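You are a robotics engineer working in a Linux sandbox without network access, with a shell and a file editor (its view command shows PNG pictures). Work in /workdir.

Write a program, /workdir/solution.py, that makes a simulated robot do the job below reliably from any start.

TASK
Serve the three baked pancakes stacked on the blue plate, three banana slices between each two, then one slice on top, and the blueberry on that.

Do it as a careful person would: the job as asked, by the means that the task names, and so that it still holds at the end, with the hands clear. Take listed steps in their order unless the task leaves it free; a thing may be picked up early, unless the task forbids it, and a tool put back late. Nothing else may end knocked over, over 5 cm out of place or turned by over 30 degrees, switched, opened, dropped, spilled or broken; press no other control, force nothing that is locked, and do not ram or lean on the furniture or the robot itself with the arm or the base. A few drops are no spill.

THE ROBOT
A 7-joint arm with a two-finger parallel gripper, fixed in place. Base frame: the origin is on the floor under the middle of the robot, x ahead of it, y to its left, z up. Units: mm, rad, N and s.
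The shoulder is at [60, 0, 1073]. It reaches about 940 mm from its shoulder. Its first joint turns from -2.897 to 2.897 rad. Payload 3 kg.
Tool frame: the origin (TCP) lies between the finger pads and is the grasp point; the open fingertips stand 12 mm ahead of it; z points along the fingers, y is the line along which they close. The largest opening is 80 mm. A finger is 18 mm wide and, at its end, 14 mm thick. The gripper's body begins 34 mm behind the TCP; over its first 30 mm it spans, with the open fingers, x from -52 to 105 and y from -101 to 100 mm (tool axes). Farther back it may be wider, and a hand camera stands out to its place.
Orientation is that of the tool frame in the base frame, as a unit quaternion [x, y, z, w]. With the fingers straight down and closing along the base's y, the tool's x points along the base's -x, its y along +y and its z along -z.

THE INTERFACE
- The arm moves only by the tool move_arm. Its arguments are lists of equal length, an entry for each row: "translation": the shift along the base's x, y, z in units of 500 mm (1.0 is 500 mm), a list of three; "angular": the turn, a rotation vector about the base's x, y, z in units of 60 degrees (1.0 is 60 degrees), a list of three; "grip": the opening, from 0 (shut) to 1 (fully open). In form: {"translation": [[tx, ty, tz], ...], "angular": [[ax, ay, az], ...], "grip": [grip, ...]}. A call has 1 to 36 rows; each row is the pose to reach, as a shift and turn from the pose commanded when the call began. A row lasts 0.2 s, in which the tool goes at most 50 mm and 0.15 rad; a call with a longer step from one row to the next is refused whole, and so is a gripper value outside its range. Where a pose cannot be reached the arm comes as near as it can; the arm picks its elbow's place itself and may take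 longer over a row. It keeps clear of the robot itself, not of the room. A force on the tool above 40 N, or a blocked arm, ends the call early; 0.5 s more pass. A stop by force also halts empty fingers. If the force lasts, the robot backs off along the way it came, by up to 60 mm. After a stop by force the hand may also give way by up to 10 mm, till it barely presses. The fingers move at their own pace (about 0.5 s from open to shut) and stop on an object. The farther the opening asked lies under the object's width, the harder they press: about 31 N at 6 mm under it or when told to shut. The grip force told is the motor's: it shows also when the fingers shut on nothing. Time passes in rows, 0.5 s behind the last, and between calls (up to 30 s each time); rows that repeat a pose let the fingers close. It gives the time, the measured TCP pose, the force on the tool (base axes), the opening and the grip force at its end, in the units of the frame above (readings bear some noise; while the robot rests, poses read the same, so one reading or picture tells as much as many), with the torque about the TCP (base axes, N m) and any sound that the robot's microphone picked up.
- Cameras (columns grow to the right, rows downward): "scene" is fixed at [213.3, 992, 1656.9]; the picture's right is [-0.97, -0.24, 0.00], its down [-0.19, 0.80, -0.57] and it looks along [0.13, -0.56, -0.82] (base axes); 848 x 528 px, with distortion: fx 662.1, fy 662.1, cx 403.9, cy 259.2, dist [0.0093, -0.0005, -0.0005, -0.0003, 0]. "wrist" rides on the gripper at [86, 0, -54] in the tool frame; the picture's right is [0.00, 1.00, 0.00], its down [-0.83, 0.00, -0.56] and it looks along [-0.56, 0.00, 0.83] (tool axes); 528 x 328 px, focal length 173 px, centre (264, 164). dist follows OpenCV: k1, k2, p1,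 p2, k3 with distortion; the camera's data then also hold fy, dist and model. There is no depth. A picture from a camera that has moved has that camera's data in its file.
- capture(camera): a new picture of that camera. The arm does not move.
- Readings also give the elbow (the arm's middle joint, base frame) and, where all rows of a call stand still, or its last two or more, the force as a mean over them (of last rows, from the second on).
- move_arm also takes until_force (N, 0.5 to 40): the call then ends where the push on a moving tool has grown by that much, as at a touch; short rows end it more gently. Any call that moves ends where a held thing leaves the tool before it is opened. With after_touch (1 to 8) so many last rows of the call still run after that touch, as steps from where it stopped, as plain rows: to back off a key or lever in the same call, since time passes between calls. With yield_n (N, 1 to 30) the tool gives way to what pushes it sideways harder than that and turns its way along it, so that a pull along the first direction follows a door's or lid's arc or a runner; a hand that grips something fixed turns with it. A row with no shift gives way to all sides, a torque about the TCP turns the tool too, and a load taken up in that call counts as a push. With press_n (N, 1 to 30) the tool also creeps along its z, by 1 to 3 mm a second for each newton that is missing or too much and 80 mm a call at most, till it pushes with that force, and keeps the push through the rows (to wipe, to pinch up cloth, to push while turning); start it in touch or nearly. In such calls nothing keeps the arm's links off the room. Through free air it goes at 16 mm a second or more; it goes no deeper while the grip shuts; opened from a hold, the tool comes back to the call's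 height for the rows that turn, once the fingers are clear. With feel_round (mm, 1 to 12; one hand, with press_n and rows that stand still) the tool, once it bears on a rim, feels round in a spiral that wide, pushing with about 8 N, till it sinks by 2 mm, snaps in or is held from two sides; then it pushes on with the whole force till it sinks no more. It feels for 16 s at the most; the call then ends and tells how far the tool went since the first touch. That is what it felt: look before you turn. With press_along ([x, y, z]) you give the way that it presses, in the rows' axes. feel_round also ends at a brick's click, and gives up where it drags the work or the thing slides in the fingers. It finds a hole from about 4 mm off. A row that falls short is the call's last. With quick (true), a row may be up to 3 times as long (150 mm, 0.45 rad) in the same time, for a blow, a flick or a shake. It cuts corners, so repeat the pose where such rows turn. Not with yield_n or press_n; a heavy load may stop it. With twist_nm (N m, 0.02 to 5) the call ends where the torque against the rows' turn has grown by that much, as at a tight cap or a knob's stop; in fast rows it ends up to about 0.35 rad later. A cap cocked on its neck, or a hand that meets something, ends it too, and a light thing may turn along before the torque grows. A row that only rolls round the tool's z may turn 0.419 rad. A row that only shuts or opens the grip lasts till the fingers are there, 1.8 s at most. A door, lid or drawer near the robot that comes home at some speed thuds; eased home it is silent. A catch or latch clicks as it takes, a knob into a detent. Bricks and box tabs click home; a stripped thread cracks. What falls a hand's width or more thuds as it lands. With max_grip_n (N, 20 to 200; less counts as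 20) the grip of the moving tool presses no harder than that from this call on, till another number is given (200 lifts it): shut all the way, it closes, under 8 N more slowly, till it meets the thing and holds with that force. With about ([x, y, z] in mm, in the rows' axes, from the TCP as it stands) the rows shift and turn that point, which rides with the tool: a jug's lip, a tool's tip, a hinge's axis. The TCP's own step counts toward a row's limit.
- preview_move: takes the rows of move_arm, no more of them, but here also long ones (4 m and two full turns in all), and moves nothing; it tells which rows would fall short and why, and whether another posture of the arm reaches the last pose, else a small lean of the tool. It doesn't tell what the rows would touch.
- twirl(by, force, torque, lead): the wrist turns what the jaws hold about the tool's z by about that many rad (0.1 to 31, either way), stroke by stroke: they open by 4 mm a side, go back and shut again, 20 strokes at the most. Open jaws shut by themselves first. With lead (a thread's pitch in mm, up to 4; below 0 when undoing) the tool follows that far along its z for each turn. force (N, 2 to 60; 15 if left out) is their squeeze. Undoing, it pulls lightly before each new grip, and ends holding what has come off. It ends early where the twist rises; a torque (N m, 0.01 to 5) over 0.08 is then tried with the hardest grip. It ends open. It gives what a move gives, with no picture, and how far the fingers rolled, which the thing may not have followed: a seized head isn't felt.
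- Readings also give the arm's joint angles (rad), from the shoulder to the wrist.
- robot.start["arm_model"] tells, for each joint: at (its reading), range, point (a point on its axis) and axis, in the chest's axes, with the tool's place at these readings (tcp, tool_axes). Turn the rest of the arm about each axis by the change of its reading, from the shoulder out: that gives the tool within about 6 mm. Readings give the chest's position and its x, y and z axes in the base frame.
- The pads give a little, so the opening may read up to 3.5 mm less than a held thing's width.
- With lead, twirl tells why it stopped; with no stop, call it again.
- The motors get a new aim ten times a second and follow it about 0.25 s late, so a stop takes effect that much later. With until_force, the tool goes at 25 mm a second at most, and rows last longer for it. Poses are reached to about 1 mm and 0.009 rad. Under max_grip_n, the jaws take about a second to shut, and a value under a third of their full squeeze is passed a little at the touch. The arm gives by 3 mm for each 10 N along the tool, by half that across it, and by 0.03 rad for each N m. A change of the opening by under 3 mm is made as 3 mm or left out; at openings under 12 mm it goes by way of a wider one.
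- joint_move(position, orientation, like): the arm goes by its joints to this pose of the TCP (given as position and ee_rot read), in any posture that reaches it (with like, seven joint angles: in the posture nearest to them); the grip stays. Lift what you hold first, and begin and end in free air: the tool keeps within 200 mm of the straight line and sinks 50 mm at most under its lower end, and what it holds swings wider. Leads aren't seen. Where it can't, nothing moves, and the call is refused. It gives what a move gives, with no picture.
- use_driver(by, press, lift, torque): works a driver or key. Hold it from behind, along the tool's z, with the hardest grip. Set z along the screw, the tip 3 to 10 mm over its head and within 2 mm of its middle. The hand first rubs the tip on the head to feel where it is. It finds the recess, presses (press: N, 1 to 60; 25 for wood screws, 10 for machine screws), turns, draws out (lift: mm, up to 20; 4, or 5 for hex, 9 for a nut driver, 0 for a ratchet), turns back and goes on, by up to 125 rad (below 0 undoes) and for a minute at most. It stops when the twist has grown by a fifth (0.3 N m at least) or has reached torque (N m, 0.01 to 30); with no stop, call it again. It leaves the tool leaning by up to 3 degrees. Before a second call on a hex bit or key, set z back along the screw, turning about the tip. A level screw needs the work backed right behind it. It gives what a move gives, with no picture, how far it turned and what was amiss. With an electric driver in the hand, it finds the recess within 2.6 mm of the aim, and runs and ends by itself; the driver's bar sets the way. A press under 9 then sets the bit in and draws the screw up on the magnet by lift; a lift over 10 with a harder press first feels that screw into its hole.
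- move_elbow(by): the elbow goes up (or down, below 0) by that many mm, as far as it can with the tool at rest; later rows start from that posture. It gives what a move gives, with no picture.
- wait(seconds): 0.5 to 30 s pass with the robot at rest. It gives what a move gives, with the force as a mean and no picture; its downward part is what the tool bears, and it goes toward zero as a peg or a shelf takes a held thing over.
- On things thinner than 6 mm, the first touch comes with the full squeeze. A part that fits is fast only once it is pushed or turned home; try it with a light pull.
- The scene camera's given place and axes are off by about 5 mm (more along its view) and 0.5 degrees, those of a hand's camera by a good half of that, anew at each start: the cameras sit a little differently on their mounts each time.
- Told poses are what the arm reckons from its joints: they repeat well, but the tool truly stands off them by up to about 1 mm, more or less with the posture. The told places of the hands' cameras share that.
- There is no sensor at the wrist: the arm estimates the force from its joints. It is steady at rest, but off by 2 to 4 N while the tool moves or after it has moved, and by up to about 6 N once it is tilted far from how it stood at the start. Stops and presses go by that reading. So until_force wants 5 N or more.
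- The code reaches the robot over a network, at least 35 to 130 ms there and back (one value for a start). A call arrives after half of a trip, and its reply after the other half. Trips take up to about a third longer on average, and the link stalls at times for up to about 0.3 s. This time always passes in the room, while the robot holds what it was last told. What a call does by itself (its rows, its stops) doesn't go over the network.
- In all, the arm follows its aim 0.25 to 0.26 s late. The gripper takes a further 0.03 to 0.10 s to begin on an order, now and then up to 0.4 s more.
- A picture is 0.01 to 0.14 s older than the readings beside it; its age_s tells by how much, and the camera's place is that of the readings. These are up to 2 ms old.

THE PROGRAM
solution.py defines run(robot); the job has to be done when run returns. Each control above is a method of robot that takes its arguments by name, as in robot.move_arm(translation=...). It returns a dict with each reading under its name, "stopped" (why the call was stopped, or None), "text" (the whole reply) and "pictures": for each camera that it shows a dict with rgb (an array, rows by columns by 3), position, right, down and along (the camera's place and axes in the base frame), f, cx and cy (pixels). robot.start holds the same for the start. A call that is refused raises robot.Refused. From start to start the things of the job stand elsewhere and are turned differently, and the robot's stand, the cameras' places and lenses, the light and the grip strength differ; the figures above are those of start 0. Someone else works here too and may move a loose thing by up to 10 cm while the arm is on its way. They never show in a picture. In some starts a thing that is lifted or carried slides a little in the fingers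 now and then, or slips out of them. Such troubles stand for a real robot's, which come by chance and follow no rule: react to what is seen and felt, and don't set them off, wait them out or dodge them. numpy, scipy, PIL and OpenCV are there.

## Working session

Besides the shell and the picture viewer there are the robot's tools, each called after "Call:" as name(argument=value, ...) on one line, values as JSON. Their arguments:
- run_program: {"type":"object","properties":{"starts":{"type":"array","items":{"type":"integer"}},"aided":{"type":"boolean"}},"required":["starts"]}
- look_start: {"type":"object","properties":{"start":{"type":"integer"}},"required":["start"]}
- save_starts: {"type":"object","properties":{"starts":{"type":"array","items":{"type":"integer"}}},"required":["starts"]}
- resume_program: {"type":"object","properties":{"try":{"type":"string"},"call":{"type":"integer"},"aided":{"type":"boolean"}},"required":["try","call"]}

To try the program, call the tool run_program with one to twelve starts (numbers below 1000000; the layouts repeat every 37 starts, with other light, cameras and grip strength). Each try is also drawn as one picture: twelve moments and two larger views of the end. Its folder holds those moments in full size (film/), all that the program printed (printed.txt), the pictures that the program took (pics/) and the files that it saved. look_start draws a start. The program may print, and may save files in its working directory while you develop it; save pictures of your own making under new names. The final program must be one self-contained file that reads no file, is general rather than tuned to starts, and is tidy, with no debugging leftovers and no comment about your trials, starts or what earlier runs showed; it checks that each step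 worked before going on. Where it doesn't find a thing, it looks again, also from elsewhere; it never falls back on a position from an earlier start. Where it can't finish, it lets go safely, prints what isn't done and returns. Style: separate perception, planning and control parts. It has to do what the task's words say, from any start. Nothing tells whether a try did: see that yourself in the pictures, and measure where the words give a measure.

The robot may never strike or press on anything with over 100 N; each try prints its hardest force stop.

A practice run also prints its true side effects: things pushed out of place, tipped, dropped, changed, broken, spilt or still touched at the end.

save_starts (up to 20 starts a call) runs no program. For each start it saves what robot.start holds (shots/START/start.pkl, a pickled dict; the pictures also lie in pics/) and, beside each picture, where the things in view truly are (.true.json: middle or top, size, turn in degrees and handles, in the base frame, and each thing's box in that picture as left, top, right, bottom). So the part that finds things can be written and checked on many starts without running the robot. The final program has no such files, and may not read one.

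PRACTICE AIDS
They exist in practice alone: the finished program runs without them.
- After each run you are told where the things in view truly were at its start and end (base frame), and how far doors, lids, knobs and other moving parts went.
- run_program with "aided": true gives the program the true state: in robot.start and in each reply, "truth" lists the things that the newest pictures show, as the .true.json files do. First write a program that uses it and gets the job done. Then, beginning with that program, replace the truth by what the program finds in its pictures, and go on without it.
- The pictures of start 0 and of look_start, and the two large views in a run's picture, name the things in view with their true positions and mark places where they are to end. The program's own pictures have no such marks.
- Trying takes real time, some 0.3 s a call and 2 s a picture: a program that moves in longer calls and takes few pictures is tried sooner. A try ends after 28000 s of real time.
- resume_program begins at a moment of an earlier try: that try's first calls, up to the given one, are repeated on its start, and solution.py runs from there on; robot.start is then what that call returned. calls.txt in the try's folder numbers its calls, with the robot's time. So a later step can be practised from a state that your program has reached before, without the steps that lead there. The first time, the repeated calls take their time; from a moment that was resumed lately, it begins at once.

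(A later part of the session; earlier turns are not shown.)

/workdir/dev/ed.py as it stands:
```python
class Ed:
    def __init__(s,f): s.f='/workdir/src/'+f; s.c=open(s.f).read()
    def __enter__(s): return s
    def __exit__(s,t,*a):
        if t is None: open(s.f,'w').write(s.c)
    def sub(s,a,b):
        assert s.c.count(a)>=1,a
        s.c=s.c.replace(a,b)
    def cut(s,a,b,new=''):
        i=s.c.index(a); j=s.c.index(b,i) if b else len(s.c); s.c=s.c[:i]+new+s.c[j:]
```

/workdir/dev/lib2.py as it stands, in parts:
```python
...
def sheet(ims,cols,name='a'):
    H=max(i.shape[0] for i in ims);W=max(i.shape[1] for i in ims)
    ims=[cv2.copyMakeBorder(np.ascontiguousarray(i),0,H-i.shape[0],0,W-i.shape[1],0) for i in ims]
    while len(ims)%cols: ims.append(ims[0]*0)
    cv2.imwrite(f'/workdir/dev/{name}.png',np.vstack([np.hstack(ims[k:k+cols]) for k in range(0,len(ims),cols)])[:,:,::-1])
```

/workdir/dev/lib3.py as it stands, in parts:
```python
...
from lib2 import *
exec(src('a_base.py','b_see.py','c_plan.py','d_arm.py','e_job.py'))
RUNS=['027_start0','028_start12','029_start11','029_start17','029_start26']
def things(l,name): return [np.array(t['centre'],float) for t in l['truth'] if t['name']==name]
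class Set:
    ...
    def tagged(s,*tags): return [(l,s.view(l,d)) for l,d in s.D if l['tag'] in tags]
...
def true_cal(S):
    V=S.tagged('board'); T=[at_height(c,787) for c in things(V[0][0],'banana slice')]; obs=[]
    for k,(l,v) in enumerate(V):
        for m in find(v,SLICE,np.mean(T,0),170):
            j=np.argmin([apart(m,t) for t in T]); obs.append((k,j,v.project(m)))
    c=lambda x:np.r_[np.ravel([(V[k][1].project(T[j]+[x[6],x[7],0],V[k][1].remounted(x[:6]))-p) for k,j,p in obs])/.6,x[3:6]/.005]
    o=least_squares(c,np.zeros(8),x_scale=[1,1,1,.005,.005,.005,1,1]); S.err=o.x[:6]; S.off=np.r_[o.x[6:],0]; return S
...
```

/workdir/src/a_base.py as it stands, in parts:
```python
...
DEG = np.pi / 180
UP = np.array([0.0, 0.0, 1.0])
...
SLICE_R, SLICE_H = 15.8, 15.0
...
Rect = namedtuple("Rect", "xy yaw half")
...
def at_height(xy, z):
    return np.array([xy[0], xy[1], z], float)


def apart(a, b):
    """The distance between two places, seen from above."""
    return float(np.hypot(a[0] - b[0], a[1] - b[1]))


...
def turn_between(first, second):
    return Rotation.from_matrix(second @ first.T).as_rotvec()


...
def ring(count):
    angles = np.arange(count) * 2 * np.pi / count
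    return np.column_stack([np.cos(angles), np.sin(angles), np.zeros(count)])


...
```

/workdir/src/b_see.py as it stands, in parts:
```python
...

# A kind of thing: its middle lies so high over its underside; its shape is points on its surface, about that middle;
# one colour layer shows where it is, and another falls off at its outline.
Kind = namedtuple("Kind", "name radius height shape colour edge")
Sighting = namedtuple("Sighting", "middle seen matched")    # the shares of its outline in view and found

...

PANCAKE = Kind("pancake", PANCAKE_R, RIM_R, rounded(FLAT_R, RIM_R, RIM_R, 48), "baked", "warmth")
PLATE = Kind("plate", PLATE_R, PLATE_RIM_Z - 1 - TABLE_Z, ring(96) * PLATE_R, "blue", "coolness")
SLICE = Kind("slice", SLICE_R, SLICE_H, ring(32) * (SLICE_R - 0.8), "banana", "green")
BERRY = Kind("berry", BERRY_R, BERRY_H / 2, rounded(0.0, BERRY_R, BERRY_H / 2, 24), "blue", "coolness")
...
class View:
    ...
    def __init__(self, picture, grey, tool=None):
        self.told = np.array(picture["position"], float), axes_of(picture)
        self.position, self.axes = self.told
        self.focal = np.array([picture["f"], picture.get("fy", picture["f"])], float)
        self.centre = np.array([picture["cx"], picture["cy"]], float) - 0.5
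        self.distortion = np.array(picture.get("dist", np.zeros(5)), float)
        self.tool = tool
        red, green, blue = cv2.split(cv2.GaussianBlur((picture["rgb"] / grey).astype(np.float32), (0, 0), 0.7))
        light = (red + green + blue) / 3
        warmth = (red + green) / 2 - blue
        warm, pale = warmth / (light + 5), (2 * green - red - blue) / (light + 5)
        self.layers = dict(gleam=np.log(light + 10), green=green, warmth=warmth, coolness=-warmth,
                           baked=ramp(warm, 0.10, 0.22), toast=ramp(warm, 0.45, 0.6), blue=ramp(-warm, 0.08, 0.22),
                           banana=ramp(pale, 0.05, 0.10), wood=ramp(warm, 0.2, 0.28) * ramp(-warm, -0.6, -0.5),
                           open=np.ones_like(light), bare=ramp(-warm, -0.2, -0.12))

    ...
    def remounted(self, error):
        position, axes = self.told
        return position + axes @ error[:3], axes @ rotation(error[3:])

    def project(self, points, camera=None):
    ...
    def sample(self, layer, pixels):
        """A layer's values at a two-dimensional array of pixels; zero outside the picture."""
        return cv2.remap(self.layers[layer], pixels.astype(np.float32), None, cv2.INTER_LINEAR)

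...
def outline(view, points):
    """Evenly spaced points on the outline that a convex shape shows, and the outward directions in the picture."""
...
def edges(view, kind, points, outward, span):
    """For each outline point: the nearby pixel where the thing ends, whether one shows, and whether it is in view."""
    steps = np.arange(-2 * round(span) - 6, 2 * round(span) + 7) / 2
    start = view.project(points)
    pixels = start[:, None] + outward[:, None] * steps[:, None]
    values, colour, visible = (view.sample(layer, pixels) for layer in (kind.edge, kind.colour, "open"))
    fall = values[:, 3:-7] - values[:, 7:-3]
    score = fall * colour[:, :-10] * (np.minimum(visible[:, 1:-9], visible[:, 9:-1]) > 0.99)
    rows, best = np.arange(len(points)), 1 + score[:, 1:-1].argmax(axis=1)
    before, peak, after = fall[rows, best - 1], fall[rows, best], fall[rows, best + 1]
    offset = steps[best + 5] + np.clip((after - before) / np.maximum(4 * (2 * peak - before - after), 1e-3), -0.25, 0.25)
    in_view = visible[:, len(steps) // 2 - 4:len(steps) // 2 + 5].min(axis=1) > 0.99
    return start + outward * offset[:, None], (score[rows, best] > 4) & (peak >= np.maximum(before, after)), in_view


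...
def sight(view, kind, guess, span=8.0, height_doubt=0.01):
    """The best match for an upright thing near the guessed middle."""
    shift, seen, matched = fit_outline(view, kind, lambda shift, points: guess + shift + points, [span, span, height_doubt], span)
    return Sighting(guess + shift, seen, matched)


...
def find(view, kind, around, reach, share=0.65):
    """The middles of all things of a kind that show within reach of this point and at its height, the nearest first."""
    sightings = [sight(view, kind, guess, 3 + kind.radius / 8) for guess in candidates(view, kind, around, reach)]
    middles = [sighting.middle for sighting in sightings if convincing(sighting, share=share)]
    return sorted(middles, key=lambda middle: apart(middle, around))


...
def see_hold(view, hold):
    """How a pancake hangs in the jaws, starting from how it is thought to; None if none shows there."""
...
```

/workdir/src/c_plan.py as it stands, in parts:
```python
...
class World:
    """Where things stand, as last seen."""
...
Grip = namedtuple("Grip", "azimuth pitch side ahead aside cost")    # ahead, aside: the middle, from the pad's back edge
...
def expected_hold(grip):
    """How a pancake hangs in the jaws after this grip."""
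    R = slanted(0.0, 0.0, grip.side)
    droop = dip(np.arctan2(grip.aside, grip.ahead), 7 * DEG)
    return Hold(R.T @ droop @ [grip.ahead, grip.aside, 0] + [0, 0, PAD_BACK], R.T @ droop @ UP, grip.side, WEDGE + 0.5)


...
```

Call:
run_program(starts=[9,42,53,57], aided=true)

```text
start 9: the program ran to its end; ended at 363 s after 309 calls; force stops 0; side effects: none; picture: runs/030_start9/film.png
truly, at the start (base frame, mm): baked pancake middle [218.0, 835.0, 821.0], turned -50.0 degrees; baked pancake middle [288.0, 752.0, 821.0], turned 20.0 degrees; baked pancake middle [388.0, 827.0, 821.0], turned 90.0 degrees; banana slice middle [500.0, 428.0, 779.0], turned -65.0 degrees; banana slice middle [528.0, 368.0, 779.0], turned -34.0 degrees; banana slice middle [555.0, 308.0, 779.0], turned -3.0 degrees; banana slice middle [564.0, 457.0, 779.0], turned 28.0 degrees; banana slice middle [591.0, 397.0, 779.0], turned 59.0 degrees; banana slice middle [619.0, 337.0, 779.0], turned 90.0 degrees; banana slice middle [667.0, 395.0, 779.0], turned 121.0 degrees; blueberry middle [639.0, 457.0, 778.0], turned -65.0 degrees; blue plate middle [406.0, 582.0, 770.0], turned -47.0 degrees
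truly, at the end (base frame, mm): baked pancake middle [219.0, 835.0, 821.0], turned -50.0 degrees; baked pancake middle [280.0, 746.0, 821.0], turned 21.0 degrees; baked pancake middle [406.0, 581.0, 772.0], turned 128.0 degrees; banana slice middle [436.0, 569.0, 786.0], turned -53.0 degrees; banana slice middle [383.0, 559.0, 786.0], turned -15.0 degrees; banana slice middle [555.0, 308.0, 779.0], turned -3.0 degrees; banana slice middle [404.0, 613.0, 786.0], turned 46.0 degrees; banana slice middle [591.0, 397.0, 779.0], turned 59.0 degrees; banana slice middle [619.0, 337.0, 779.0], turned 90.0 degrees; banana slice middle [667.0, 395.0, 779.0], turned 121.0 degrees; blueberry middle [639.0, 457.0, 778.0], turned -65.0 degrees; blue plate middle [407.0, 581.0, 770.0], turned -47.0 degrees; pancake rack middle [310.0, 842.0, 787.0], turned -50.0 degrees
At 89 s: the slice is not where it was expected. Looking again.
At 100 s: the slice is not where it was expected. Looking again.
At 110 s: the slice is not where it was expected. Looking again.
At 121 s: the slice is not where it was expected. Looking again.
At 131 s: the slice is not where it was expected. Looking again.
At 142 s: the slice is not where it was expected. Looking again.
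At 152 s: the slice is not where it was expected. Looking again.
At 163 s: the slice is not where it was expected. Looking again.
At 174 s: the slice is not where it was expected. Looking again.
At 187 s: the slice is not where it was expected. Looking again.
At 238 s: the plate is not where it was expected. Looking again.
At 262 s: the plate is not where it was expected. Looking again.
At 286 s: the plate is not where it was expected. Looking again.
At 350 s: the plate is not where it was expected. Looking again.
Not done: 1 of 3 pancakes are on the plate, with 3 slices on the top one and no berry on them.

start 42: the program ran to its end; ended at 361 s after 297 calls; force stops 0; side effects: none; picture: runs/030_start42/film.png
truly, at the start (base frame, mm): baked pancake middle [69.0, 670.0, 821.0], turned -31.0 degrees; baked pancake middle [161.0, 614.0, 821.0], turned 39.0 degrees; baked pancake middle [232.0, 716.0, 821.0], turned 109.0 degrees; banana slice middle [558.0, 414.0, 779.0], turned -64.0 degrees; banana slice middle [587.0, 354.0, 779.0], turned -33.0 degrees; banana slice middle [616.0, 295.0, 779.0], turned -2.0 degrees; banana slice middle [621.0, 444.0, 779.0], turned 29.0 degrees; banana slice middle [650.0, 385.0, 779.0], turned 60.0 degrees; banana slice middle [679.0, 326.0, 779.0], turned 91.0 degrees; banana slice middle [725.0, 386.0, 779.0], turned 122.0 degrees; blueberry middle [695.0, 447.0, 778.0], turned -64.0 degrees; blue plate middle [329.0, 527.0, 770.0], turned -145.0 degrees; fruit board middle [650.0, 385.0, 766.0], turned -64.0 degrees
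truly, at the end (base frame, mm): baked pancake middle [218.0, 517.0, 785.0], turned -95.0 degrees; baked pancake middle [289.0, 515.0, 795.0], turned 9.0 degrees; baked pancake middle [333.0, 525.0, 772.0], turned 126.0 degrees; banana slice middle [365.0, 527.0, 786.0], turned -44.0 degrees; banana slice middle [321.0, 496.0, 786.0], turned -79.0 degrees; banana slice middle [320.0, 511.0, 818.0], turned 28.0 degrees; banana slice middle [318.0, 553.0, 786.0], turned 55.0 degrees; banana slice middle [357.0, 519.0, 809.0], turned 93.0 degrees; banana slice middle [288.0, 578.0, 788.0], turned -170.0 degrees; banana slice middle [300.0, 447.0, 793.0], turned -173.0 degrees; blueberry middle [695.0, 447.0, 778.0], turned -64.0 degrees; blue plate middle [329.0, 527.0, 770.0], turned -145.0 degrees; pancake rack middle [153.0, 705.0, 787.0], turned -31.0 degrees; fruit board middle [650.0, 385.0, 766.0], turned -64.0 degrees
At 212 s: the slice is not where it was expected. Looking again.
At 221 s: the slice is not where it was expected. Looking again.
At 228 s: the slice is not where it was expected. Looking again.
At 334 s: the top pancake doesn't lie flat on the stack. Looking again.
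At 337 s: the top pancake doesn't lie flat on the stack. Looking again.
At 339 s: the top pancake doesn't lie flat on the stack. Looking again.
At 342 s: the top pancake doesn't lie flat on the stack. Looking again.
At 344 s: the top pancake doesn't lie flat on the stack. Looking again.
At 347 s: the top pancake doesn't lie flat on the stack. Looking again.
At 349 s: the top pancake doesn't lie flat on the stack. Looking again.
At 352 s: the top pancake doesn't lie flat on the stack. Looking again.
At 354 s: the top pancake doesn't lie flat on the stack. Looking again.
At 357 s: the top pancake doesn't lie flat on the stack. Looking again.
At 359 s: the top pancake doesn't lie flat on the stack. Looking again.
Not done: 3 of 3 pancakes are on the plate, with 0 slices on the top one and no berry on them.

start 53: the program ran to its end; ended at 268 s after 233 calls; force stops 0; side effects: none; picture: runs/030_start53/film.png
truly, at the start (base frame, mm): baked pancake middle [138.0, 774.0, 821.0], turned -55.0 degrees; baked pancake middle [199.0, 686.0, 821.0], turned 15.0 degrees; baked pancake middle [306.0, 749.0, 821.0], turned 85.0 degrees; banana slice middle [425.0, 234.0, 779.0], turned -33.0 degrees; banana slice middle [480.0, 198.0, 779.0], turned -2.0 degrees; banana slice middle [535.0, 162.0, 779.0], turned 29.0 degrees; banana slice middle [463.0, 293.0, 779.0], turned 60.0 degrees; banana slice middle [518.0, 257.0, 779.0], turned 91.0 degrees; banana slice middle [574.0, 221.0, 779.0], turned 122.0 degrees; banana slice middle [583.0, 296.0, 779.0], turned 153.0 degrees; blueberry middle [526.0, 333.0, 778.0], turned -33.0 degrees; blue plate middle [361.0, 521.0, 770.0], turned -164.0 degrees; fruit board middle [518.0, 257.0,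 766.0], turned -33.0 degrees
truly, at the end (base frame, mm): baked pancake middle [138.0, 774.0, 821.0], turned -55.0 degrees; baked pancake middle [199.0, 686.0, 821.0], turned 15.0 degrees; baked pancake middle [363.0, 517.0, 772.0], turned 131.0 degrees; banana slice middle [425.0, 234.0, 779.0], turned -33.0 degrees; banana slice middle [480.0, 198.0, 779.0], turned -2.0 degrees; banana slice middle [535.0, 162.0, 779.0], turned 29.0 degrees; banana slice middle [385.0, 495.0, 786.0], turned 126.0 degrees; banana slice middle [518.0, 257.0, 779.0], turned 91.0 degrees; banana slice middle [574.0, 221.0, 779.0], turned 122.0 degrees; banana slice middle [583.0, 296.0, 779.0], turned 153.0 degrees; blueberry middle [526.0, 333.0, 778.0], turned -33.0 degrees; blue plate middle [361.0, 521.0, 770.0], turned -164.0 degrees; fruit board middle [518.0, 257.0, 766.0], turned -33.0 degrees
At 10 s: the views of the slices don't agree. Looking again.
At 25 s: the views of the slices don't agree. Looking again.
At 40 s: the views of the slices don't agree. Looking again.
At 55 s: the views of the slices don't agree. Looking again.
At 70 s: the views of the slices don't agree. Looking again.
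At 86 s: the views of the slices don't agree. Looking again.
At 100 s: the views of the slices don't agree. Looking again.
At 116 s: the views of the slices don't agree. Looking again.
At 212 s: the slice is not where it was expected. Looking again.
At 223 s: the slice is not where it was expected. Looking again.
At 234 s: the slice is not where it was expected. Looking again.
At 245 s: the slice is not where it was expected. Looking again.
At 256 s: the slice is not where it was expected. Looking again.
At 267 s: the slice is not where it was expected. Looking again.
Not done: 1 of 3 pancakes are on the plate, with 1 slices on the top one and no berry on them.

start 57: the program ran to its end; ended at 249 s after 241 calls; force stops 0; side effects: none; picture: runs/030_start57/film.png
truly, at the start (base frame, mm): baked pancake middle [116.0, 813.0, 821.0], turned -52.0 degrees; baked pancake middle [182.0, 728.0, 821.0], turned 18.0 degrees; baked pancake middle [285.0, 798.0, 821.0], turned 88.0 degrees; banana slice middle [488.0, 362.0, 779.0], turned -34.0 degrees; banana slice middle [543.0, 326.0, 779.0], turned -3.0 degrees; banana slice middle [598.0, 289.0, 779.0], turned 28.0 degrees; banana slice middle [527.0, 420.0, 779.0], turned 59.0 degrees; banana slice middle [582.0, 384.0, 779.0], turned 90.0 degrees; banana slice middle [637.0, 347.0, 779.0], turned 121.0 degrees; banana slice middle [647.0, 422.0, 779.0], turned 152.0 degrees; blueberry middle [591.0, 460.0, 778.0], turned -34.0 degrees; blue plate middle [350.0, 580.0, 770.0], turned 158.0 degrees; fruit board middle [582.0, 384.0, 766.0], turned -34.0 degrees
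truly, at the end (base frame, mm): baked pancake middle [116.0, 813.0, 821.0], turned -52.0 degrees; baked pancake middle [182.0, 728.0, 821.0], turned 18.0 degrees; baked pancake middle [352.0, 577.0, 772.0], turned 119.0 degrees; banana slice middle [488.0, 362.0, 779.0], turned -34.0 degrees; banana slice middle [543.0, 326.0, 779.0], turned -3.0 degrees; banana slice middle [598.0, 289.0, 779.0], turned 28.0 degrees; banana slice middle [380.0, 561.0, 786.0], turned 78.0 degrees; banana slice middle [582.0, 384.0, 779.0], turned 90.0 degrees; banana slice middle [637.0, 347.0, 779.0], turned 121.0 degrees; banana slice middle [647.0, 422.0, 779.0], turned 152.0 degrees; blueberry middle [591.0, 460.0, 778.0], turned -34.0 degrees; blue plate middle [350.0, 580.0, 770.0], turned 158.0 degrees; fruit board middle [582.0, 384.0, 766.0], turned -34.0 degrees
At 100 s: the slice is not where it was expected. Looking again.
At 111 s: the slice is not where it was expected. Looking again.
At 122 s: the slice is not where it was expected. Looking again.
At 133 s: the slice is not where it was expected. Looking again.
At 144 s: the slice is not where it was expected. Looking again.
At 157 s: the slice is not where it was expected. Looking again.
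At 168 s: the slice is not where it was expected. Looking again.
At 179 s: the slice is not where it was expected. Looking again.
At 190 s: the slice is not where it was expected. Looking again.
At 202 s: the slice is not where it was expected. Looking again.
At 214 s: the slice is not where it was expected. Looking again.
At 225 s: the slice is not where it was expected. Looking again.
At 237 s: the slice is not where it was expected. Looking again.
At 248 s: the slice is not where it was expected. Looking again.
Not done: 1 of 3 pancakes are on the plate, with 1 slices on the top one and no berry on them.
```

```bash
cd /workdir; tail -n 40 runs/030*/notes.txt | cut -c1-330
```

```text
==> runs/030_start42/notes.txt <==
mount [-1.7  1.2  4.7] [-0.1 -0.  -0. ] slices 7 berry True err [0.2 0.3]
t46 grip p39 D71 a34/0 gap8.5 err [ 0.5 -0.5  0. ]
   held [-0.5 -2.7 31.6] true [-0.5 -3.  32.9] w 13.0
   LAID 1 D100 pitch 44 hold [-0.6 -2.2 31.5] seen [-4.4  0.3  0. ] true [-4.3  1.   0. ] 0
t162 grip p21 D-46 a34/9 gap5.5 err [1.2 0.2 0. ]
   held [-11.5   1.8  30.7] true [-9.6  2.2 29.9] w 13.0
   LAID 2 D-62 pitch 36 hold [-11.6   1.8  30.7] seen [-26.8  -9.1   0. ] true [ -0.5  -0.7 -27. ] 0
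t311 grip p21 D-41 a34/0 gap4.7 err [ 1.   0.1 -0. ]
   held [-2.4  2.3 32.4] true [-0.3  2.7 31.4] w 13.2

==> runs/030_start53/notes.txt <==
mount [2.5 2.1 2.9] [ 0.5 -0.3 -0. ] slices 7 berry True err [ 1.5 -1. ]
t161 grip p39 D51 a34/0 gap8.2 err [ 2.8 -0.  -0. ]
   held [-0.2 -1.5 34.4] true [ 0.9 -1.2 34.6] w 12.6
   LAID 1 D110 pitch 44 hold [-0.3 -1.5 34.5] seen [-0.8  3.6 -0. ] true [-1.4  1.8  0. ] 0

==> runs/030_start57/notes.txt <==
mount [-2.1  2.2  2.3] [ 0.4 -0.1 -0. ] slices 7 berry True err [ 2.  -0.8]
t43 grip p39 D51 a34/0 gap7.7 err [ 0.9 -0.5 -0. ]
   held [-0.7 -3.3 38.2] true [ 0.9 -1.4 37.6] w 13.2
   LAID 1 D90 pitch 44 hold [-0.6 -3.5 38.2] seen [-1.6  1.7 -0. ] true [-0.7  1.6  0. ] 0

==> runs/030_start9/notes.txt <==
mount [0.5 2.5 2.7] [ 0.5 -0.3 -0. ] slices 7 berry True err [1.9 0.3]
short 25 row 19, 20, 21, 22, 23, 24, 25 (row 19: joint 7 at its end (1 is at the shoulder); short by 5.0 mm and 1.361 rad; another posture of the arm reaches the last pose)
short 25 row 19, 20, 21, 22, 23, 24, 25 (row 19: joint 7 at its end (1 is at the shoulder); short by 5.0 mm and 1.431 rad; another posture of the arm reaches the last pose)
short 25 row 19, 20, 21, 22, 23, 24, 25 (row 19: joint 7 at its end (1 is at the shoulder); short by 5.0 mm and 1.309 rad; another posture of the arm reaches the last pose)
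short 25 row 18, 19, 20, 21, 22, 23, 24, 25 (row 18: joint 7 at its end (1 is at the shoulder); short by 4.0 mm and 1.431 rad; another posture of the arm reaches the last pose)
short 25 row 18, 19, 20, 21, 22, 23, 24, 25 (row 18: joint 7 at its end (1 is at the shoulder); short by 4.0 mm and 1.379 rad; another posture of the arm reaches the last pose)
short 25 row 18, 19, 20, 21, 22, 23, 24, 25 (row 18: joint 7 at its end (1 is at the shoulder); short by 4.0 mm and 1.309 rad; another posture of the arm reaches the last pose)
t49 grip p39 D36 a36/0 gap4.7 err [2.5 0.8 0. ]
   held [ 0.4 -4.  42.9] true [ 2.5 -4.3 42.2] w 13.4
   LAID 1 D80 pitch 42 hold [ 0.  -4.5 43.3] seen [-0.4  1.6  0. ] true [0.4 1.8 0. ] 0
t337 grip p21 D-35 a34/0 gap4.9 err [1.5 0.9 0. ]
   held [-1.6  2.8 31.4] true [ 0.1  2.5 31.1] w 13.3
```

```bash
cd /workdir; cat >> dev/lib3.py <<'E'
class Run(Set):
    "runs of the real program with the spy"
    def view(s,l,d):
        s.err=l['err'] if s.force is None else s.force; return super().view(l,d)
    force=None
    def grep(s,*words,t0=0,t1=1e9): return [(l,s.view(l,d)) for l,d in s.D if any(w in l['tag'] for w in words) and t0<=l['t']<=t1]
def world_of(l):
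    w=dict(l['world'])
    for k in('rack','board'): w[k]=w[k] and Rect(*w[k])
    return World(**w)
def draw(v,kind,middle,im=None,col=(255,0,0)):
    im=v.rgb.copy() if im is None else im
    for x,y in v.project(outline(v,kind.shape+middle)[0])[::2]: cv2.circle(im,(int(round(x)),int(round(y))),0,col)
    return im
E
python - <<'E'
import sys; sys.path.insert(0,'/workdir/dev')
from lib3 import *
np.set_printoptions(precision=2)
for r in ('030_start53','030_start9','030_start42','030_start57'):
    S=Run(r); S.force=np.zeros(6); V=[x for x in S.grep('survey') if x[0]['cam']=='wrist'][-4:]
    T=[at_height(c,787) for c in things(V[0][0],'banana slice')]; obs=[]
    for k,(l,v) in enumerate(V):
        for m in find(v,SLICE,np.mean(T,0),170): obs.append((k,np.argmin([apart(m,t) for t in T]),v.project(m)))
    c=lambda x:np.r_[np.ravel([(V[k][1].project(T[j]+x[6+3*k:9+3*k],V[k][1].remounted(x[:6]))-p) for k,j,p in obs])/.4,x[3:6]/.005,x[6:]/1.]
    o=least_squares(c,np.zeros(18),x_scale=[1,1,1,.005,.005,.005]+[1]*12); print(r,len(obs),o.x[:3],o.x[3:6]/DEG,'per view',*o.x[6:].reshape(4,3).round(1),'rms',o.fun[:2*len(obs)].std()*.4)
    print('    pose-vs-picture',*[(v.tool.p-l['pose'][0]).round(1) for l,v in V],*[(turn_between(l['pose'][1],v.tool.R)/DEG).round(2) for l,v in V])
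ims=[]
for r,t0,t1 in(('030_start9',84,90),('030_start57',95,101),('030_start53',205,213)):
    S=Run(r)
    for l,v in S.grep('expect',t0=t0,t1=t1)[-2:]:
        t=min(things(l,'banana slice'),key=lambda t:np.linalg.norm(t-v.tool.p)); t=at_height(t,787); s=sight(v,SLICE,t,5); print(r,l['t'],v.tool.p-t,s.middle-t,s.matched,s.seen)
        ims.append(cv2.resize(draw(v,SLICE,s.middle)[100:300,160:370],None,fx=2,fy=2))
sheet(ims,3)
E
```

```text
030_start53 28 [3.95 3.66 2.47] [ 0.68 -0.67 -0.04] per view [ 1.1 -0.4  0.3] [ 0.7  0.1 -0.7] [-0.2 -0.8  0.2] [ 0.7 -0.7  0.2] rms 0.6991997584558892
    pose-vs-picture [ 0.5 -0.6  0.3] [ 0.6 -0.2  0.3] [-0.  -0.4  0.2] [ 0.2 -0.2  0.3] [-0.07 -0.23  0.05] [ 0.21 -0.12  0.01] [0.11 0.14 0.  ] [0.15 0.1  0.08]
030_start9 28 [1.   3.71 3.24] [ 0.75 -0.26 -0.02] per view [ 1.8  0.6 -1.8] [0.5 0.4 0.7] [ 0.6 -0.   0.5] [1.  0.  0.6] rms 0.734295830621341
    pose-vs-picture [ 1.3 -0.3  0.3] [0.6 0.7 0.3] [0.6 0.3 0.2] [0.5 0.3 0.4] [-0.12 -0.33 -0.02] [0.35 0.03 0.05] [0.24 0.14 0.02] [0.24 0.15 0.07]
030_start42 26 [-4.97  3.21  5.95] [0.66 1.06 0.05] per view [ 0.4  0.1 -0.6] [ 0.4  0.4 -1.2] [0.  0.1 0.9] [ 0.1 -0.4  1. ] rms 0.7839548601349621
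    pose-vs-picture [ 0.5 -0.5 -0.4] [-0.1  0.3  0.4] [-0.1 -0.5  0.3] [ 0.1 -0.3  0.4] [-0.07 -0.17  0.17] [0.19 0.02 0.06] [0.22 0.17 0.01] [0.26 0.09 0.04]
030_start57 27 [-1.7   4.28  1.31] [ 0.65 -0.2  -0.02] per view [ 1.8 -1.1 -0. ] [ 0.4 -0.1 -1. ] [ 0.4 -0.7  0.4] [ 1.  -0.5  0.6] rms 0.5888831643922513
    pose-vs-picture [ 0.8 -0.7 -0.5] [ 0.1 -0.   0.2] [ 0.3 -0.3  0.4] [ 0.4 -0.1  0.7] [-0.1  -0.19  0.07] [0.2  0.16 0.07] [ 0.12  0.19 -0.09] [0.15 0.13 0.03]
030_start9 87.8 [ 2.28  0.65 59.47] [2.12 0.51 0.  ] 0.9523809523809523 1.0
030_start9 89.0 [ 2.45  0.8  21.79] [ 0.99 -0.19  0.  ] 0.74 1.0
030_start57 98.2 [ 2.05 -0.73 22.33] [ 0.51 -1.28 -0.  ] 0.9615384615384616 1.0
030_start57 99.6 [ 1.85 -1.04  0.61] [ 0.2  -0.99 -0.  ] 0.5 0.95
030_start53 210.7 [-1.07  0.33 23.99] [-1.4  -0.53 -0.  ] 0.7962962962962963 1.0
030_start53 211.9 [-0.48  0.24  1.48] [-1.03 -4.   -0.  ] 0.5151515151515151 1.0
```

View /workdir/dev/a.png

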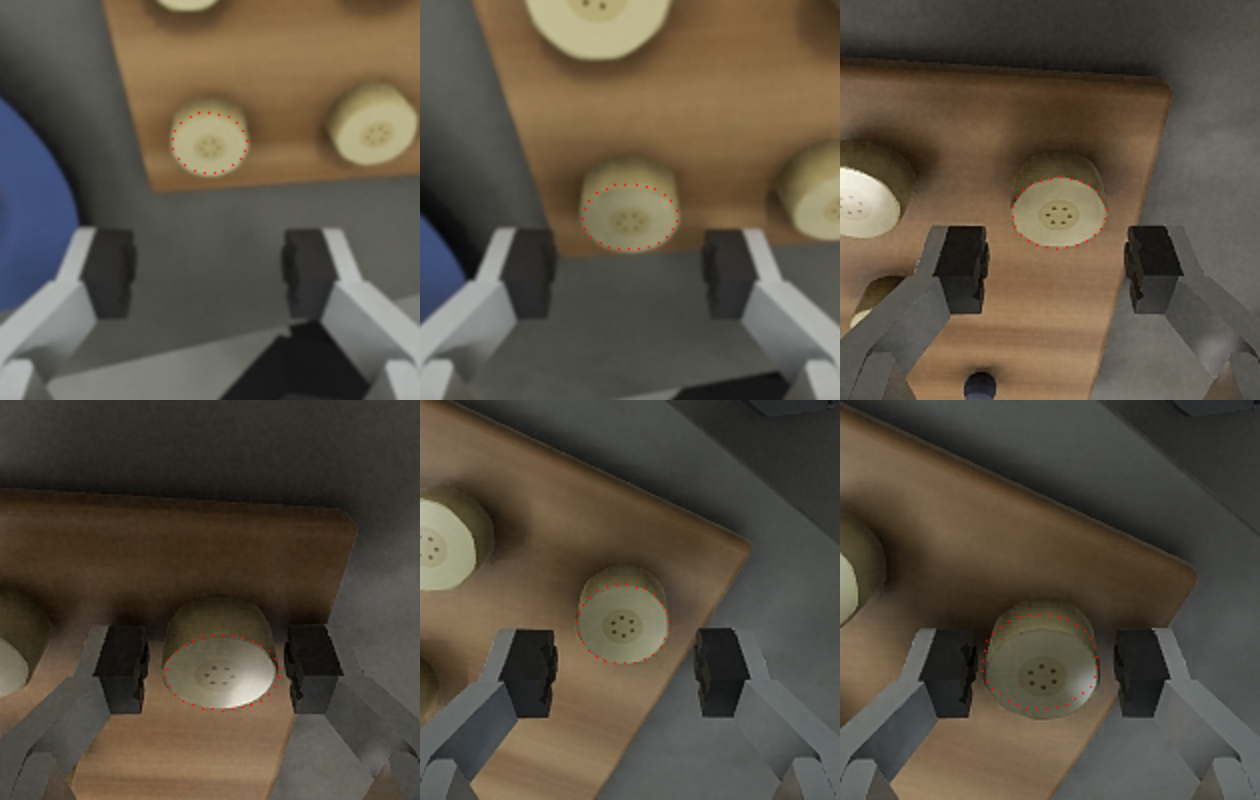

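```bash
cd /workdir; cp src/b_see.py dev/b_see_v1.py; python - <<'E'
import sys; sys.path.insert(0,'/workdir/dev')
from ed import Ed
with Ed('b_see.py') as e:
    e.cut('# A kind of thing','Sighting =','''# A kind of thing: its middle lies so high over its underside, and its shape is points on its surface about that middle.
Kind = namedtuple("Kind", "name radius height shape colour")
''')
    e.sub(', "baked", "warmth")',', "baked")'); e.sub(', "blue", "coolness")',', "blue")')
    e.sub('ring(32) * (SLICE_R - 0.8), "banana", "green")','np.vstack([ring(32) * SLICE_R - UP * drop for drop in (0.5, SLICE_H - 0.5)]), "banana")')
    e.sub('''gleam=np.log(light + 10), green=green, warmth=warmth, coolness=-warmth,
''','''gleam=np.log(light + 10), shades=cv2.merge([light / 2, warmth, red - green]),
''')
    e.cut('    values, colour, visible = (view','    rows, best =','''    shades, colour, visible = (view.sample(layer, pixels) for layer in ("shades", kind.colour, "open"))
    fall = np.linalg.norm(shades[:, 3:-7] - shades[:, 7:-3], axis=-1)
    score = fall * (colour[:, :-10] - colour[:, 10:]) * (np.minimum(visible[:, 1:-9], visible[:, 9:-1]) > 0.99)
''')
    e.sub("(score[rows, best] > 4) & (peak >= np.maximum(before, after))","score[rows, best] > 2")
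E
cat > dev/v1.py <<'E'
import sys; sys.path.insert(0,'/workdir/dev')
import lib3
from lib3 import *
np.set_printoptions(precision=2)
R={}
def add(k,e,s): R.setdefault(k,[]).append(np.r_[e,s.matched/max(s.seen,.01)])
for r in ('030_start53','030_start9','030_start42','030_start57'):
    S=Run(r); S.force=np.zeros(6); V=[x for x in S.grep('survey') if x[0]['cam']=='wrist'][-4:]
    T=[at_height(c,787) for c in things(V[0][0],'banana slice')]; obs=[]
    for k,(l,v) in enumerate(V):
        for m in find(v,SLICE,np.mean(T,0),170): obs.append((k,np.argmin([apart(m,t) for t in T]),v.project(m)))
    c=lambda x:np.r_[np.ravel([(V[k][1].project(T[j]+x[6+3*k:9+3*k],V[k][1].remounted(x[:6]))-p) for k,j,p in obs])/.4,x[3:6]/.005,x[6:]/1.]
    o=least_squares(c,np.zeros(18),x_scale=[1,1,1,.005,.005,.005]+[1]*12); print(r,len(obs),o.x[:3],o.x[3:6]/DEG,'per view',*o.x[6:].reshape(4,3).round(1),'rms %.2f'%(o.fun[:2*len(obs)].std()*.4))
    S.force=o.x[:6]
    for l,v in S.grep('expect/move_fruit')[:24]:
        t=min(things(l,'banana slice'),key=lambda t:np.linalg.norm(t-v.tool.p)); t=at_height(t,787); s=sight(v,SLICE,t+[1,1,0],5); add('slice%d'%((v.tool.p[2]-777)//20),apart(s.middle,t),s)
for r in RUNS:
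    S=true_cal(Set(r))
    for tag,name,kind,dz in (('stack','baked pancake',PANCAKE,0),('layer','baked pancake',PANCAKE,0),('pancake','baked pancake',PANCAKE,0),('front','baked pancake',PANCAKE,0),('under','baked pancake',PANCAKE,0),('above','blue plate',PLATE,9),('stack','blue plate',PLATE,9),('held banana slice','blue plate',PLATE,9),
       ('over banana slice','banana slice',SLICE,7.5),('at banana slice','banana slice',SLICE,7.5),('layer','banana slice',SLICE,7.5),('over blueberry','blueberry',BERRY,.5),('at blueberry','blueberry',BERRY,.5),('final','blueberry',BERRY,.5)):
        for l,v in S.tagged(tag)[tag.startswith('held')::1+tag.startswith('held')]:
            T=things(l,name)
            if not T: continue
            t=min(T,key=lambda t:np.linalg.norm(t-(v.position if tag in('stack','layer','pancake') else v.tool.p+v.tool.R[:,2]*(40 if kind is PANCAKE else 10))))+UP*dz+S.off
            if kind is SLICE and t[2]<790: t[2]=787
            s=sight(v,kind,t+[1.5,-1.5,0],5); add(tag[:5]+' '+kind.name,apart(s.middle,t),s)
    for l,v in S.tagged('tipped','held','above'):
        p=v.tool; c=min(things(l,'baked pancake'),key=lambda c:np.linalg.norm(c-p.p)); c=p.R.T@(c+S.off-p.p); side=int(np.sign(p.R[2,1]))
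        if abs(c[0])<20:
            h=see_hold(v,expected_hold(Grip(0,0,side,c[2],side*c[0],0))); R.setdefault('hold',[]).append([99,0] if h is None else [np.linalg.norm(h.middle-c),1])
for k,v in R.items(): v=np.array(v); print('%-14s n%2d err med %.1f max %.1f  share min %.2f med %.2f'%(k,len(v),np.median(v[:,0]),v[:,0].max(),v[:,1].min(),np.median(v[:,1])))
E
python dev/v1.py
```

```text
030_start53 28 [1.75 2.63 2.5 ] [ 0.36 -0.05  0.1 ] per view [ 1.  -0.6  0.1] [0.7 0.  0.2] [-0.2 -0.7 -0.2] [ 0.5 -0.9 -0.2] rms 0.30
030_start9 28 [-0.12  2.96  4.23] [0.59 0.01 0.12] per view [1.7 0.5 0.3] [ 0.5  0.3 -0.2] [ 0.5  0.  -0.4] [0.9 0.1 0.4] rms 0.31
030_start42 26 [-2.78  2.05  6.07] [ 0.35  0.34 -0.06] per view [0.5 0.2 0.1] [ 0.2  0.2 -0.2] [ 0.1  0.  -0.2] [ 0.4 -0.1  0.4] rms 0.27
030_start57 28 [-2.18  3.33  1.59] [ 0.4  -0.06 -0.  ] per view [ 1.7 -1.2 -0.4] [ 0.3 -0.2  0. ] [ 0.4 -0.7 -0.2] [ 0.9 -0.5  0.6] rms 0.26
slice3         n36 err med 0.6 max 7.3  share min 0.52 med 1.00
slice1         n33 err med 0.7 max 1.6  share min 0.92 med 1.00
slice0         n22 err med 1.0 max 1.7  share min 0.72 med 0.90
slice5         n 2 err med 7.0 max 7.1  share min 0.48 med 0.48
stack pancake  n15 err med 0.4 max 1.1  share min 0.74 med 1.00
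layer pancake  n10 err med 0.3 max 1.0  share min 0.68 med 0.91
panca pancake  n15 err med 0.4 max 1.3  share min 0.99 med 1.00
front pancake  n15 err med 1.0 max 2.3  share min 0.91 med 0.98
under pancake  n15 err med 1.0 max 2.1  share min 0.84 med 0.98
above plate    n15 err med 1.2 max 2.6  share min 0.83 med 0.91
stack plate    n15 err med 0.6 max 0.9  share min 1.00 med 1.01
held  plate    n35 err med 0.5 max 1.2  share min 0.91 med 0.94
over  slice    n35 err med 0.5 max 1.2  share min 0.94 med 1.00
at ba slice    n35 err med 0.6 max 1.5  share min 0.94 med 1.00
layer slice    n10 err med 0.8 max 1.3  share min 0.79 med 0.84
over  berry    n 5 err med 0.6 max 1.1  share min 1.00 med 1.00
at bl berry    n 5 err med 0.8 max 1.5  share min 1.00 med 1.00
final berry    n 5 err med 0.7 max 1.0  share min 1.00 med 1.00
hold           n39 err med 1.9 max 3.7  share min 1.00 med 1.00
```

```bash
cd /workdir; python - <<'E'
import sys; sys.path.insert(0,'/workdir/dev')
from lib3 import *
ims=[]
S=Run('030_start9')
for l,v in S.grep('move_fruit','lay_panc',t0=230,t1=240)[-1:]+S.grep('lay_panc',t0=330)[:1]:
    if l['cam']!='wrist': continue
    w=world_of(l); s=sight(v,PLATE,w.plate,5); print(l['tag'],l['t'],w.plate,s); ims.append(draw(v,PLATE,w.plate))
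S=Run('030_start42')
for l,v in S.grep('lay_panc','look_at_stack',t0=165,t1=200):
    print(l['tag'],l['t'],[(t['centre'],t.get('tilt')) for t in l['truth'] if t['name']=='baked pancake'],l['world']['stack'])
    if l['cam']=='wrist' and len(ims)<6: ims.append(v.rgb)
sheet(ims,3)
E
```

```text
carry/move_fruit/serve_slice/work 238.2 [408.4 581.6 779. ] Sighting(middle=array([409.7, 583.4, 779. ]), seen=np.float64(0.425), matched=np.float64(0.39375))
carry/lay_pancake/serve_pancake/work 347.8 [408.3 581.8 779. ] Sighting(middle=array([408.5, 581.6, 779. ]), seen=np.float64(0.66875), matched=np.float64(0.68125))
carry/lay_pancake/serve_pancake/work 172.8 [([69.0, 670.0, 821.0], 0), ([330.0, 523.0, 903.0], 40), ([333.0, 525.0, 772.0], 0)] [333.5 525.7 778. ]
carry/lay_pancake/serve_pancake/work 174.8 [([69.0, 670.0, 821.0], 0), ([330.0, 522.0, 843.0], 40), ([333.0, 525.0, 772.0], 0)] [333.5 525.7 778. ]
look_down/look_at_plate/look_at_stack/look_at_stack 184.9 [([69.0, 670.0, 821.0], 0), ([296.0, 515.0, 797.0], 20), ([333.0, 525.0, 772.0], 0)] [333.5 525.7 805. ]
```

View /workdir/dev/a.png

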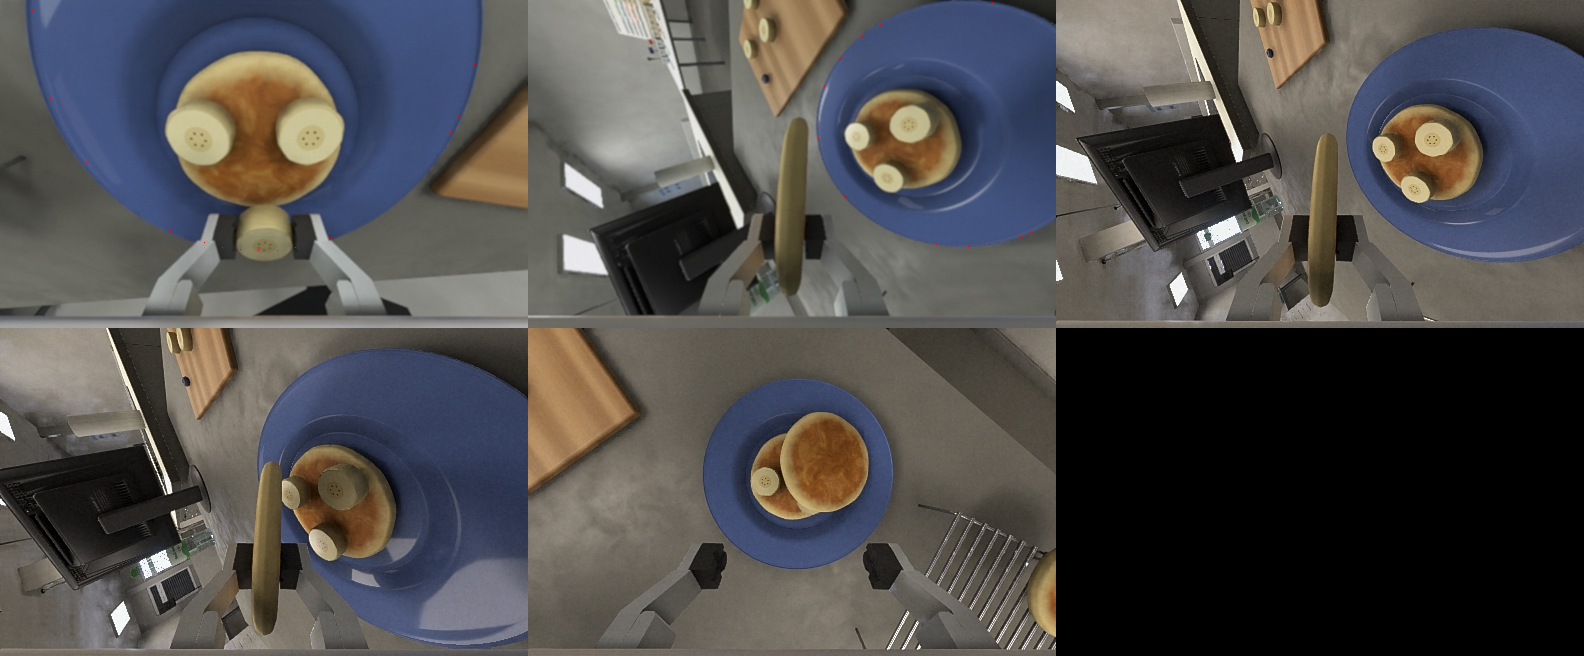

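```bash
cd /workdir && ls && wc -l src/*.py && cat src/a_base.py
```

```text
dev
pics
runs
shots
solution.py
src
start0
  110 src/a_base.py
  336 src/b_see.py
  410 src/c_plan.py
  119 src/d_arm.py
  448 src/e_job.py
 1423 total
"""Stacks three pancakes on the blue plate, with banana slices between and a slice and a berry on top.

The parts: sizes and geometry, perception, planning, control, and the job that ties them together.
Lengths are in mm and angles in rad; places are in the robot's base frame unless said otherwise.
"""
from collections import namedtuple
from dataclasses import dataclass, field, replace
from itertools import product

import cv2
import numpy as np
from scipy.optimize import least_squares
from scipy.spatial.transform import Rotation

# ======================================================================================
# Sizes and geometry
# ======================================================================================

DEG = np.pi / 180
UP = np.array([0.0, 0.0, 1.0])

TABLE_Z = 760.0
BOARD_Z = 772.0
RACK_Z = 815.0
RACK_HALF = np.array([88.0, 97.0])
WIRES, WIRE_GAP, WIRE_Z = 13, 170 / 12, 813.5
CROSS_BAR_Y, CROSS_BAR_Z = 94, 809.5
PLATE_R = 110.0
PLATE_FLOOR_Z, PLATE_RIM_Z = 766.0, 780.0
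PLATE_PROFILE = ((66.0, 82.0, PLATE_R), (PLATE_FLOOR_Z, 777.0, PLATE_RIM_Z))    # radii, heights
PANCAKE_R, PANCAKE_H = 52.0, 12.0
RIM_R = PANCAKE_H / 2                   # a pancake's rim is half round
FLAT_R = PANCAKE_R - RIM_R
SLICE_R, SLICE_H = 15.8, 15.0
BERRY_R, BERRY_H = 8.6, 13.0

OPEN = 80.0
PAD_BACK, PAD_TIP, PAD_HALF = -3.5, 12.4, 9.0       # a finger pad's extent along the tool's z and x
PAD_LENGTH, FINGER_THICK = PAD_TIP - PAD_BACK, 14.0

Pose = namedtuple("Pose", "p R opening")
Rect = namedtuple("Rect", "xy yaw half")
Hold = namedtuple("Hold", "middle normal side opening")     # a held pancake, in the tool frame


def unit(v):
    return np.asarray(v, float) / np.linalg.norm(v)


def cross(a, b):
    return np.array([a[1] * b[2] - a[2] * b[1], a[2] * b[0] - a[0] * b[2], a[0] * b[1] - a[1] * b[0]])


def heading(azimuth):
    return np.array([np.cos(azimuth), np.sin(azimuth), 0.0])


def azimuth_of(v):
    return np.arctan2(v[1], v[0])


def wrap(angle):
    return (angle + np.pi) % (2 * np.pi) - np.pi


def at_height(xy, z):
    return np.array([xy[0], xy[1], z], float)


def apart(a, b):
    """The distance between two places, seen from above."""
    return float(np.hypot(a[0] - b[0], a[1] - b[1]))


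def rotation(vector):
    return cv2.Rodrigues(np.asarray(vector, float))[0]


def turn_between(first, second):
    return Rotation.from_matrix(second @ first.T).as_rotvec()


def dip(azimuth, angle):
    """The rotation that tips the level direction at this azimuth downward."""
    return rotation(heading(azimuth + np.pi / 2) * angle)


def shifted(pose, by):
    return pose._replace(p=pose.p + by)


def lattice(xs, ys, zs):
    return np.stack(np.meshgrid(xs, ys, zs), axis=-1).reshape(-1, 3).astype(float)


def ring(count):
    angles = np.arange(count) * 2 * np.pi / count
    return np.column_stack([np.cos(angles), np.sin(angles), np.zeros(count)])


def placed(points, pose):
    return points @ pose.R.T + pose.p


def outside(rect, points):
    """How far points lie outside a rectangle, seen from above; negative inside."""
    c, s = np.cos(rect.yaw), np.sin(rect.yaw)
    over = np.abs((points[..., :2] - rect.xy) @ np.array([[c, -s], [s, c]])) - rect.half
    return np.linalg.norm(np.maximum(over, 0), axis=-1) + np.minimum(over.max(axis=-1), 0)
```

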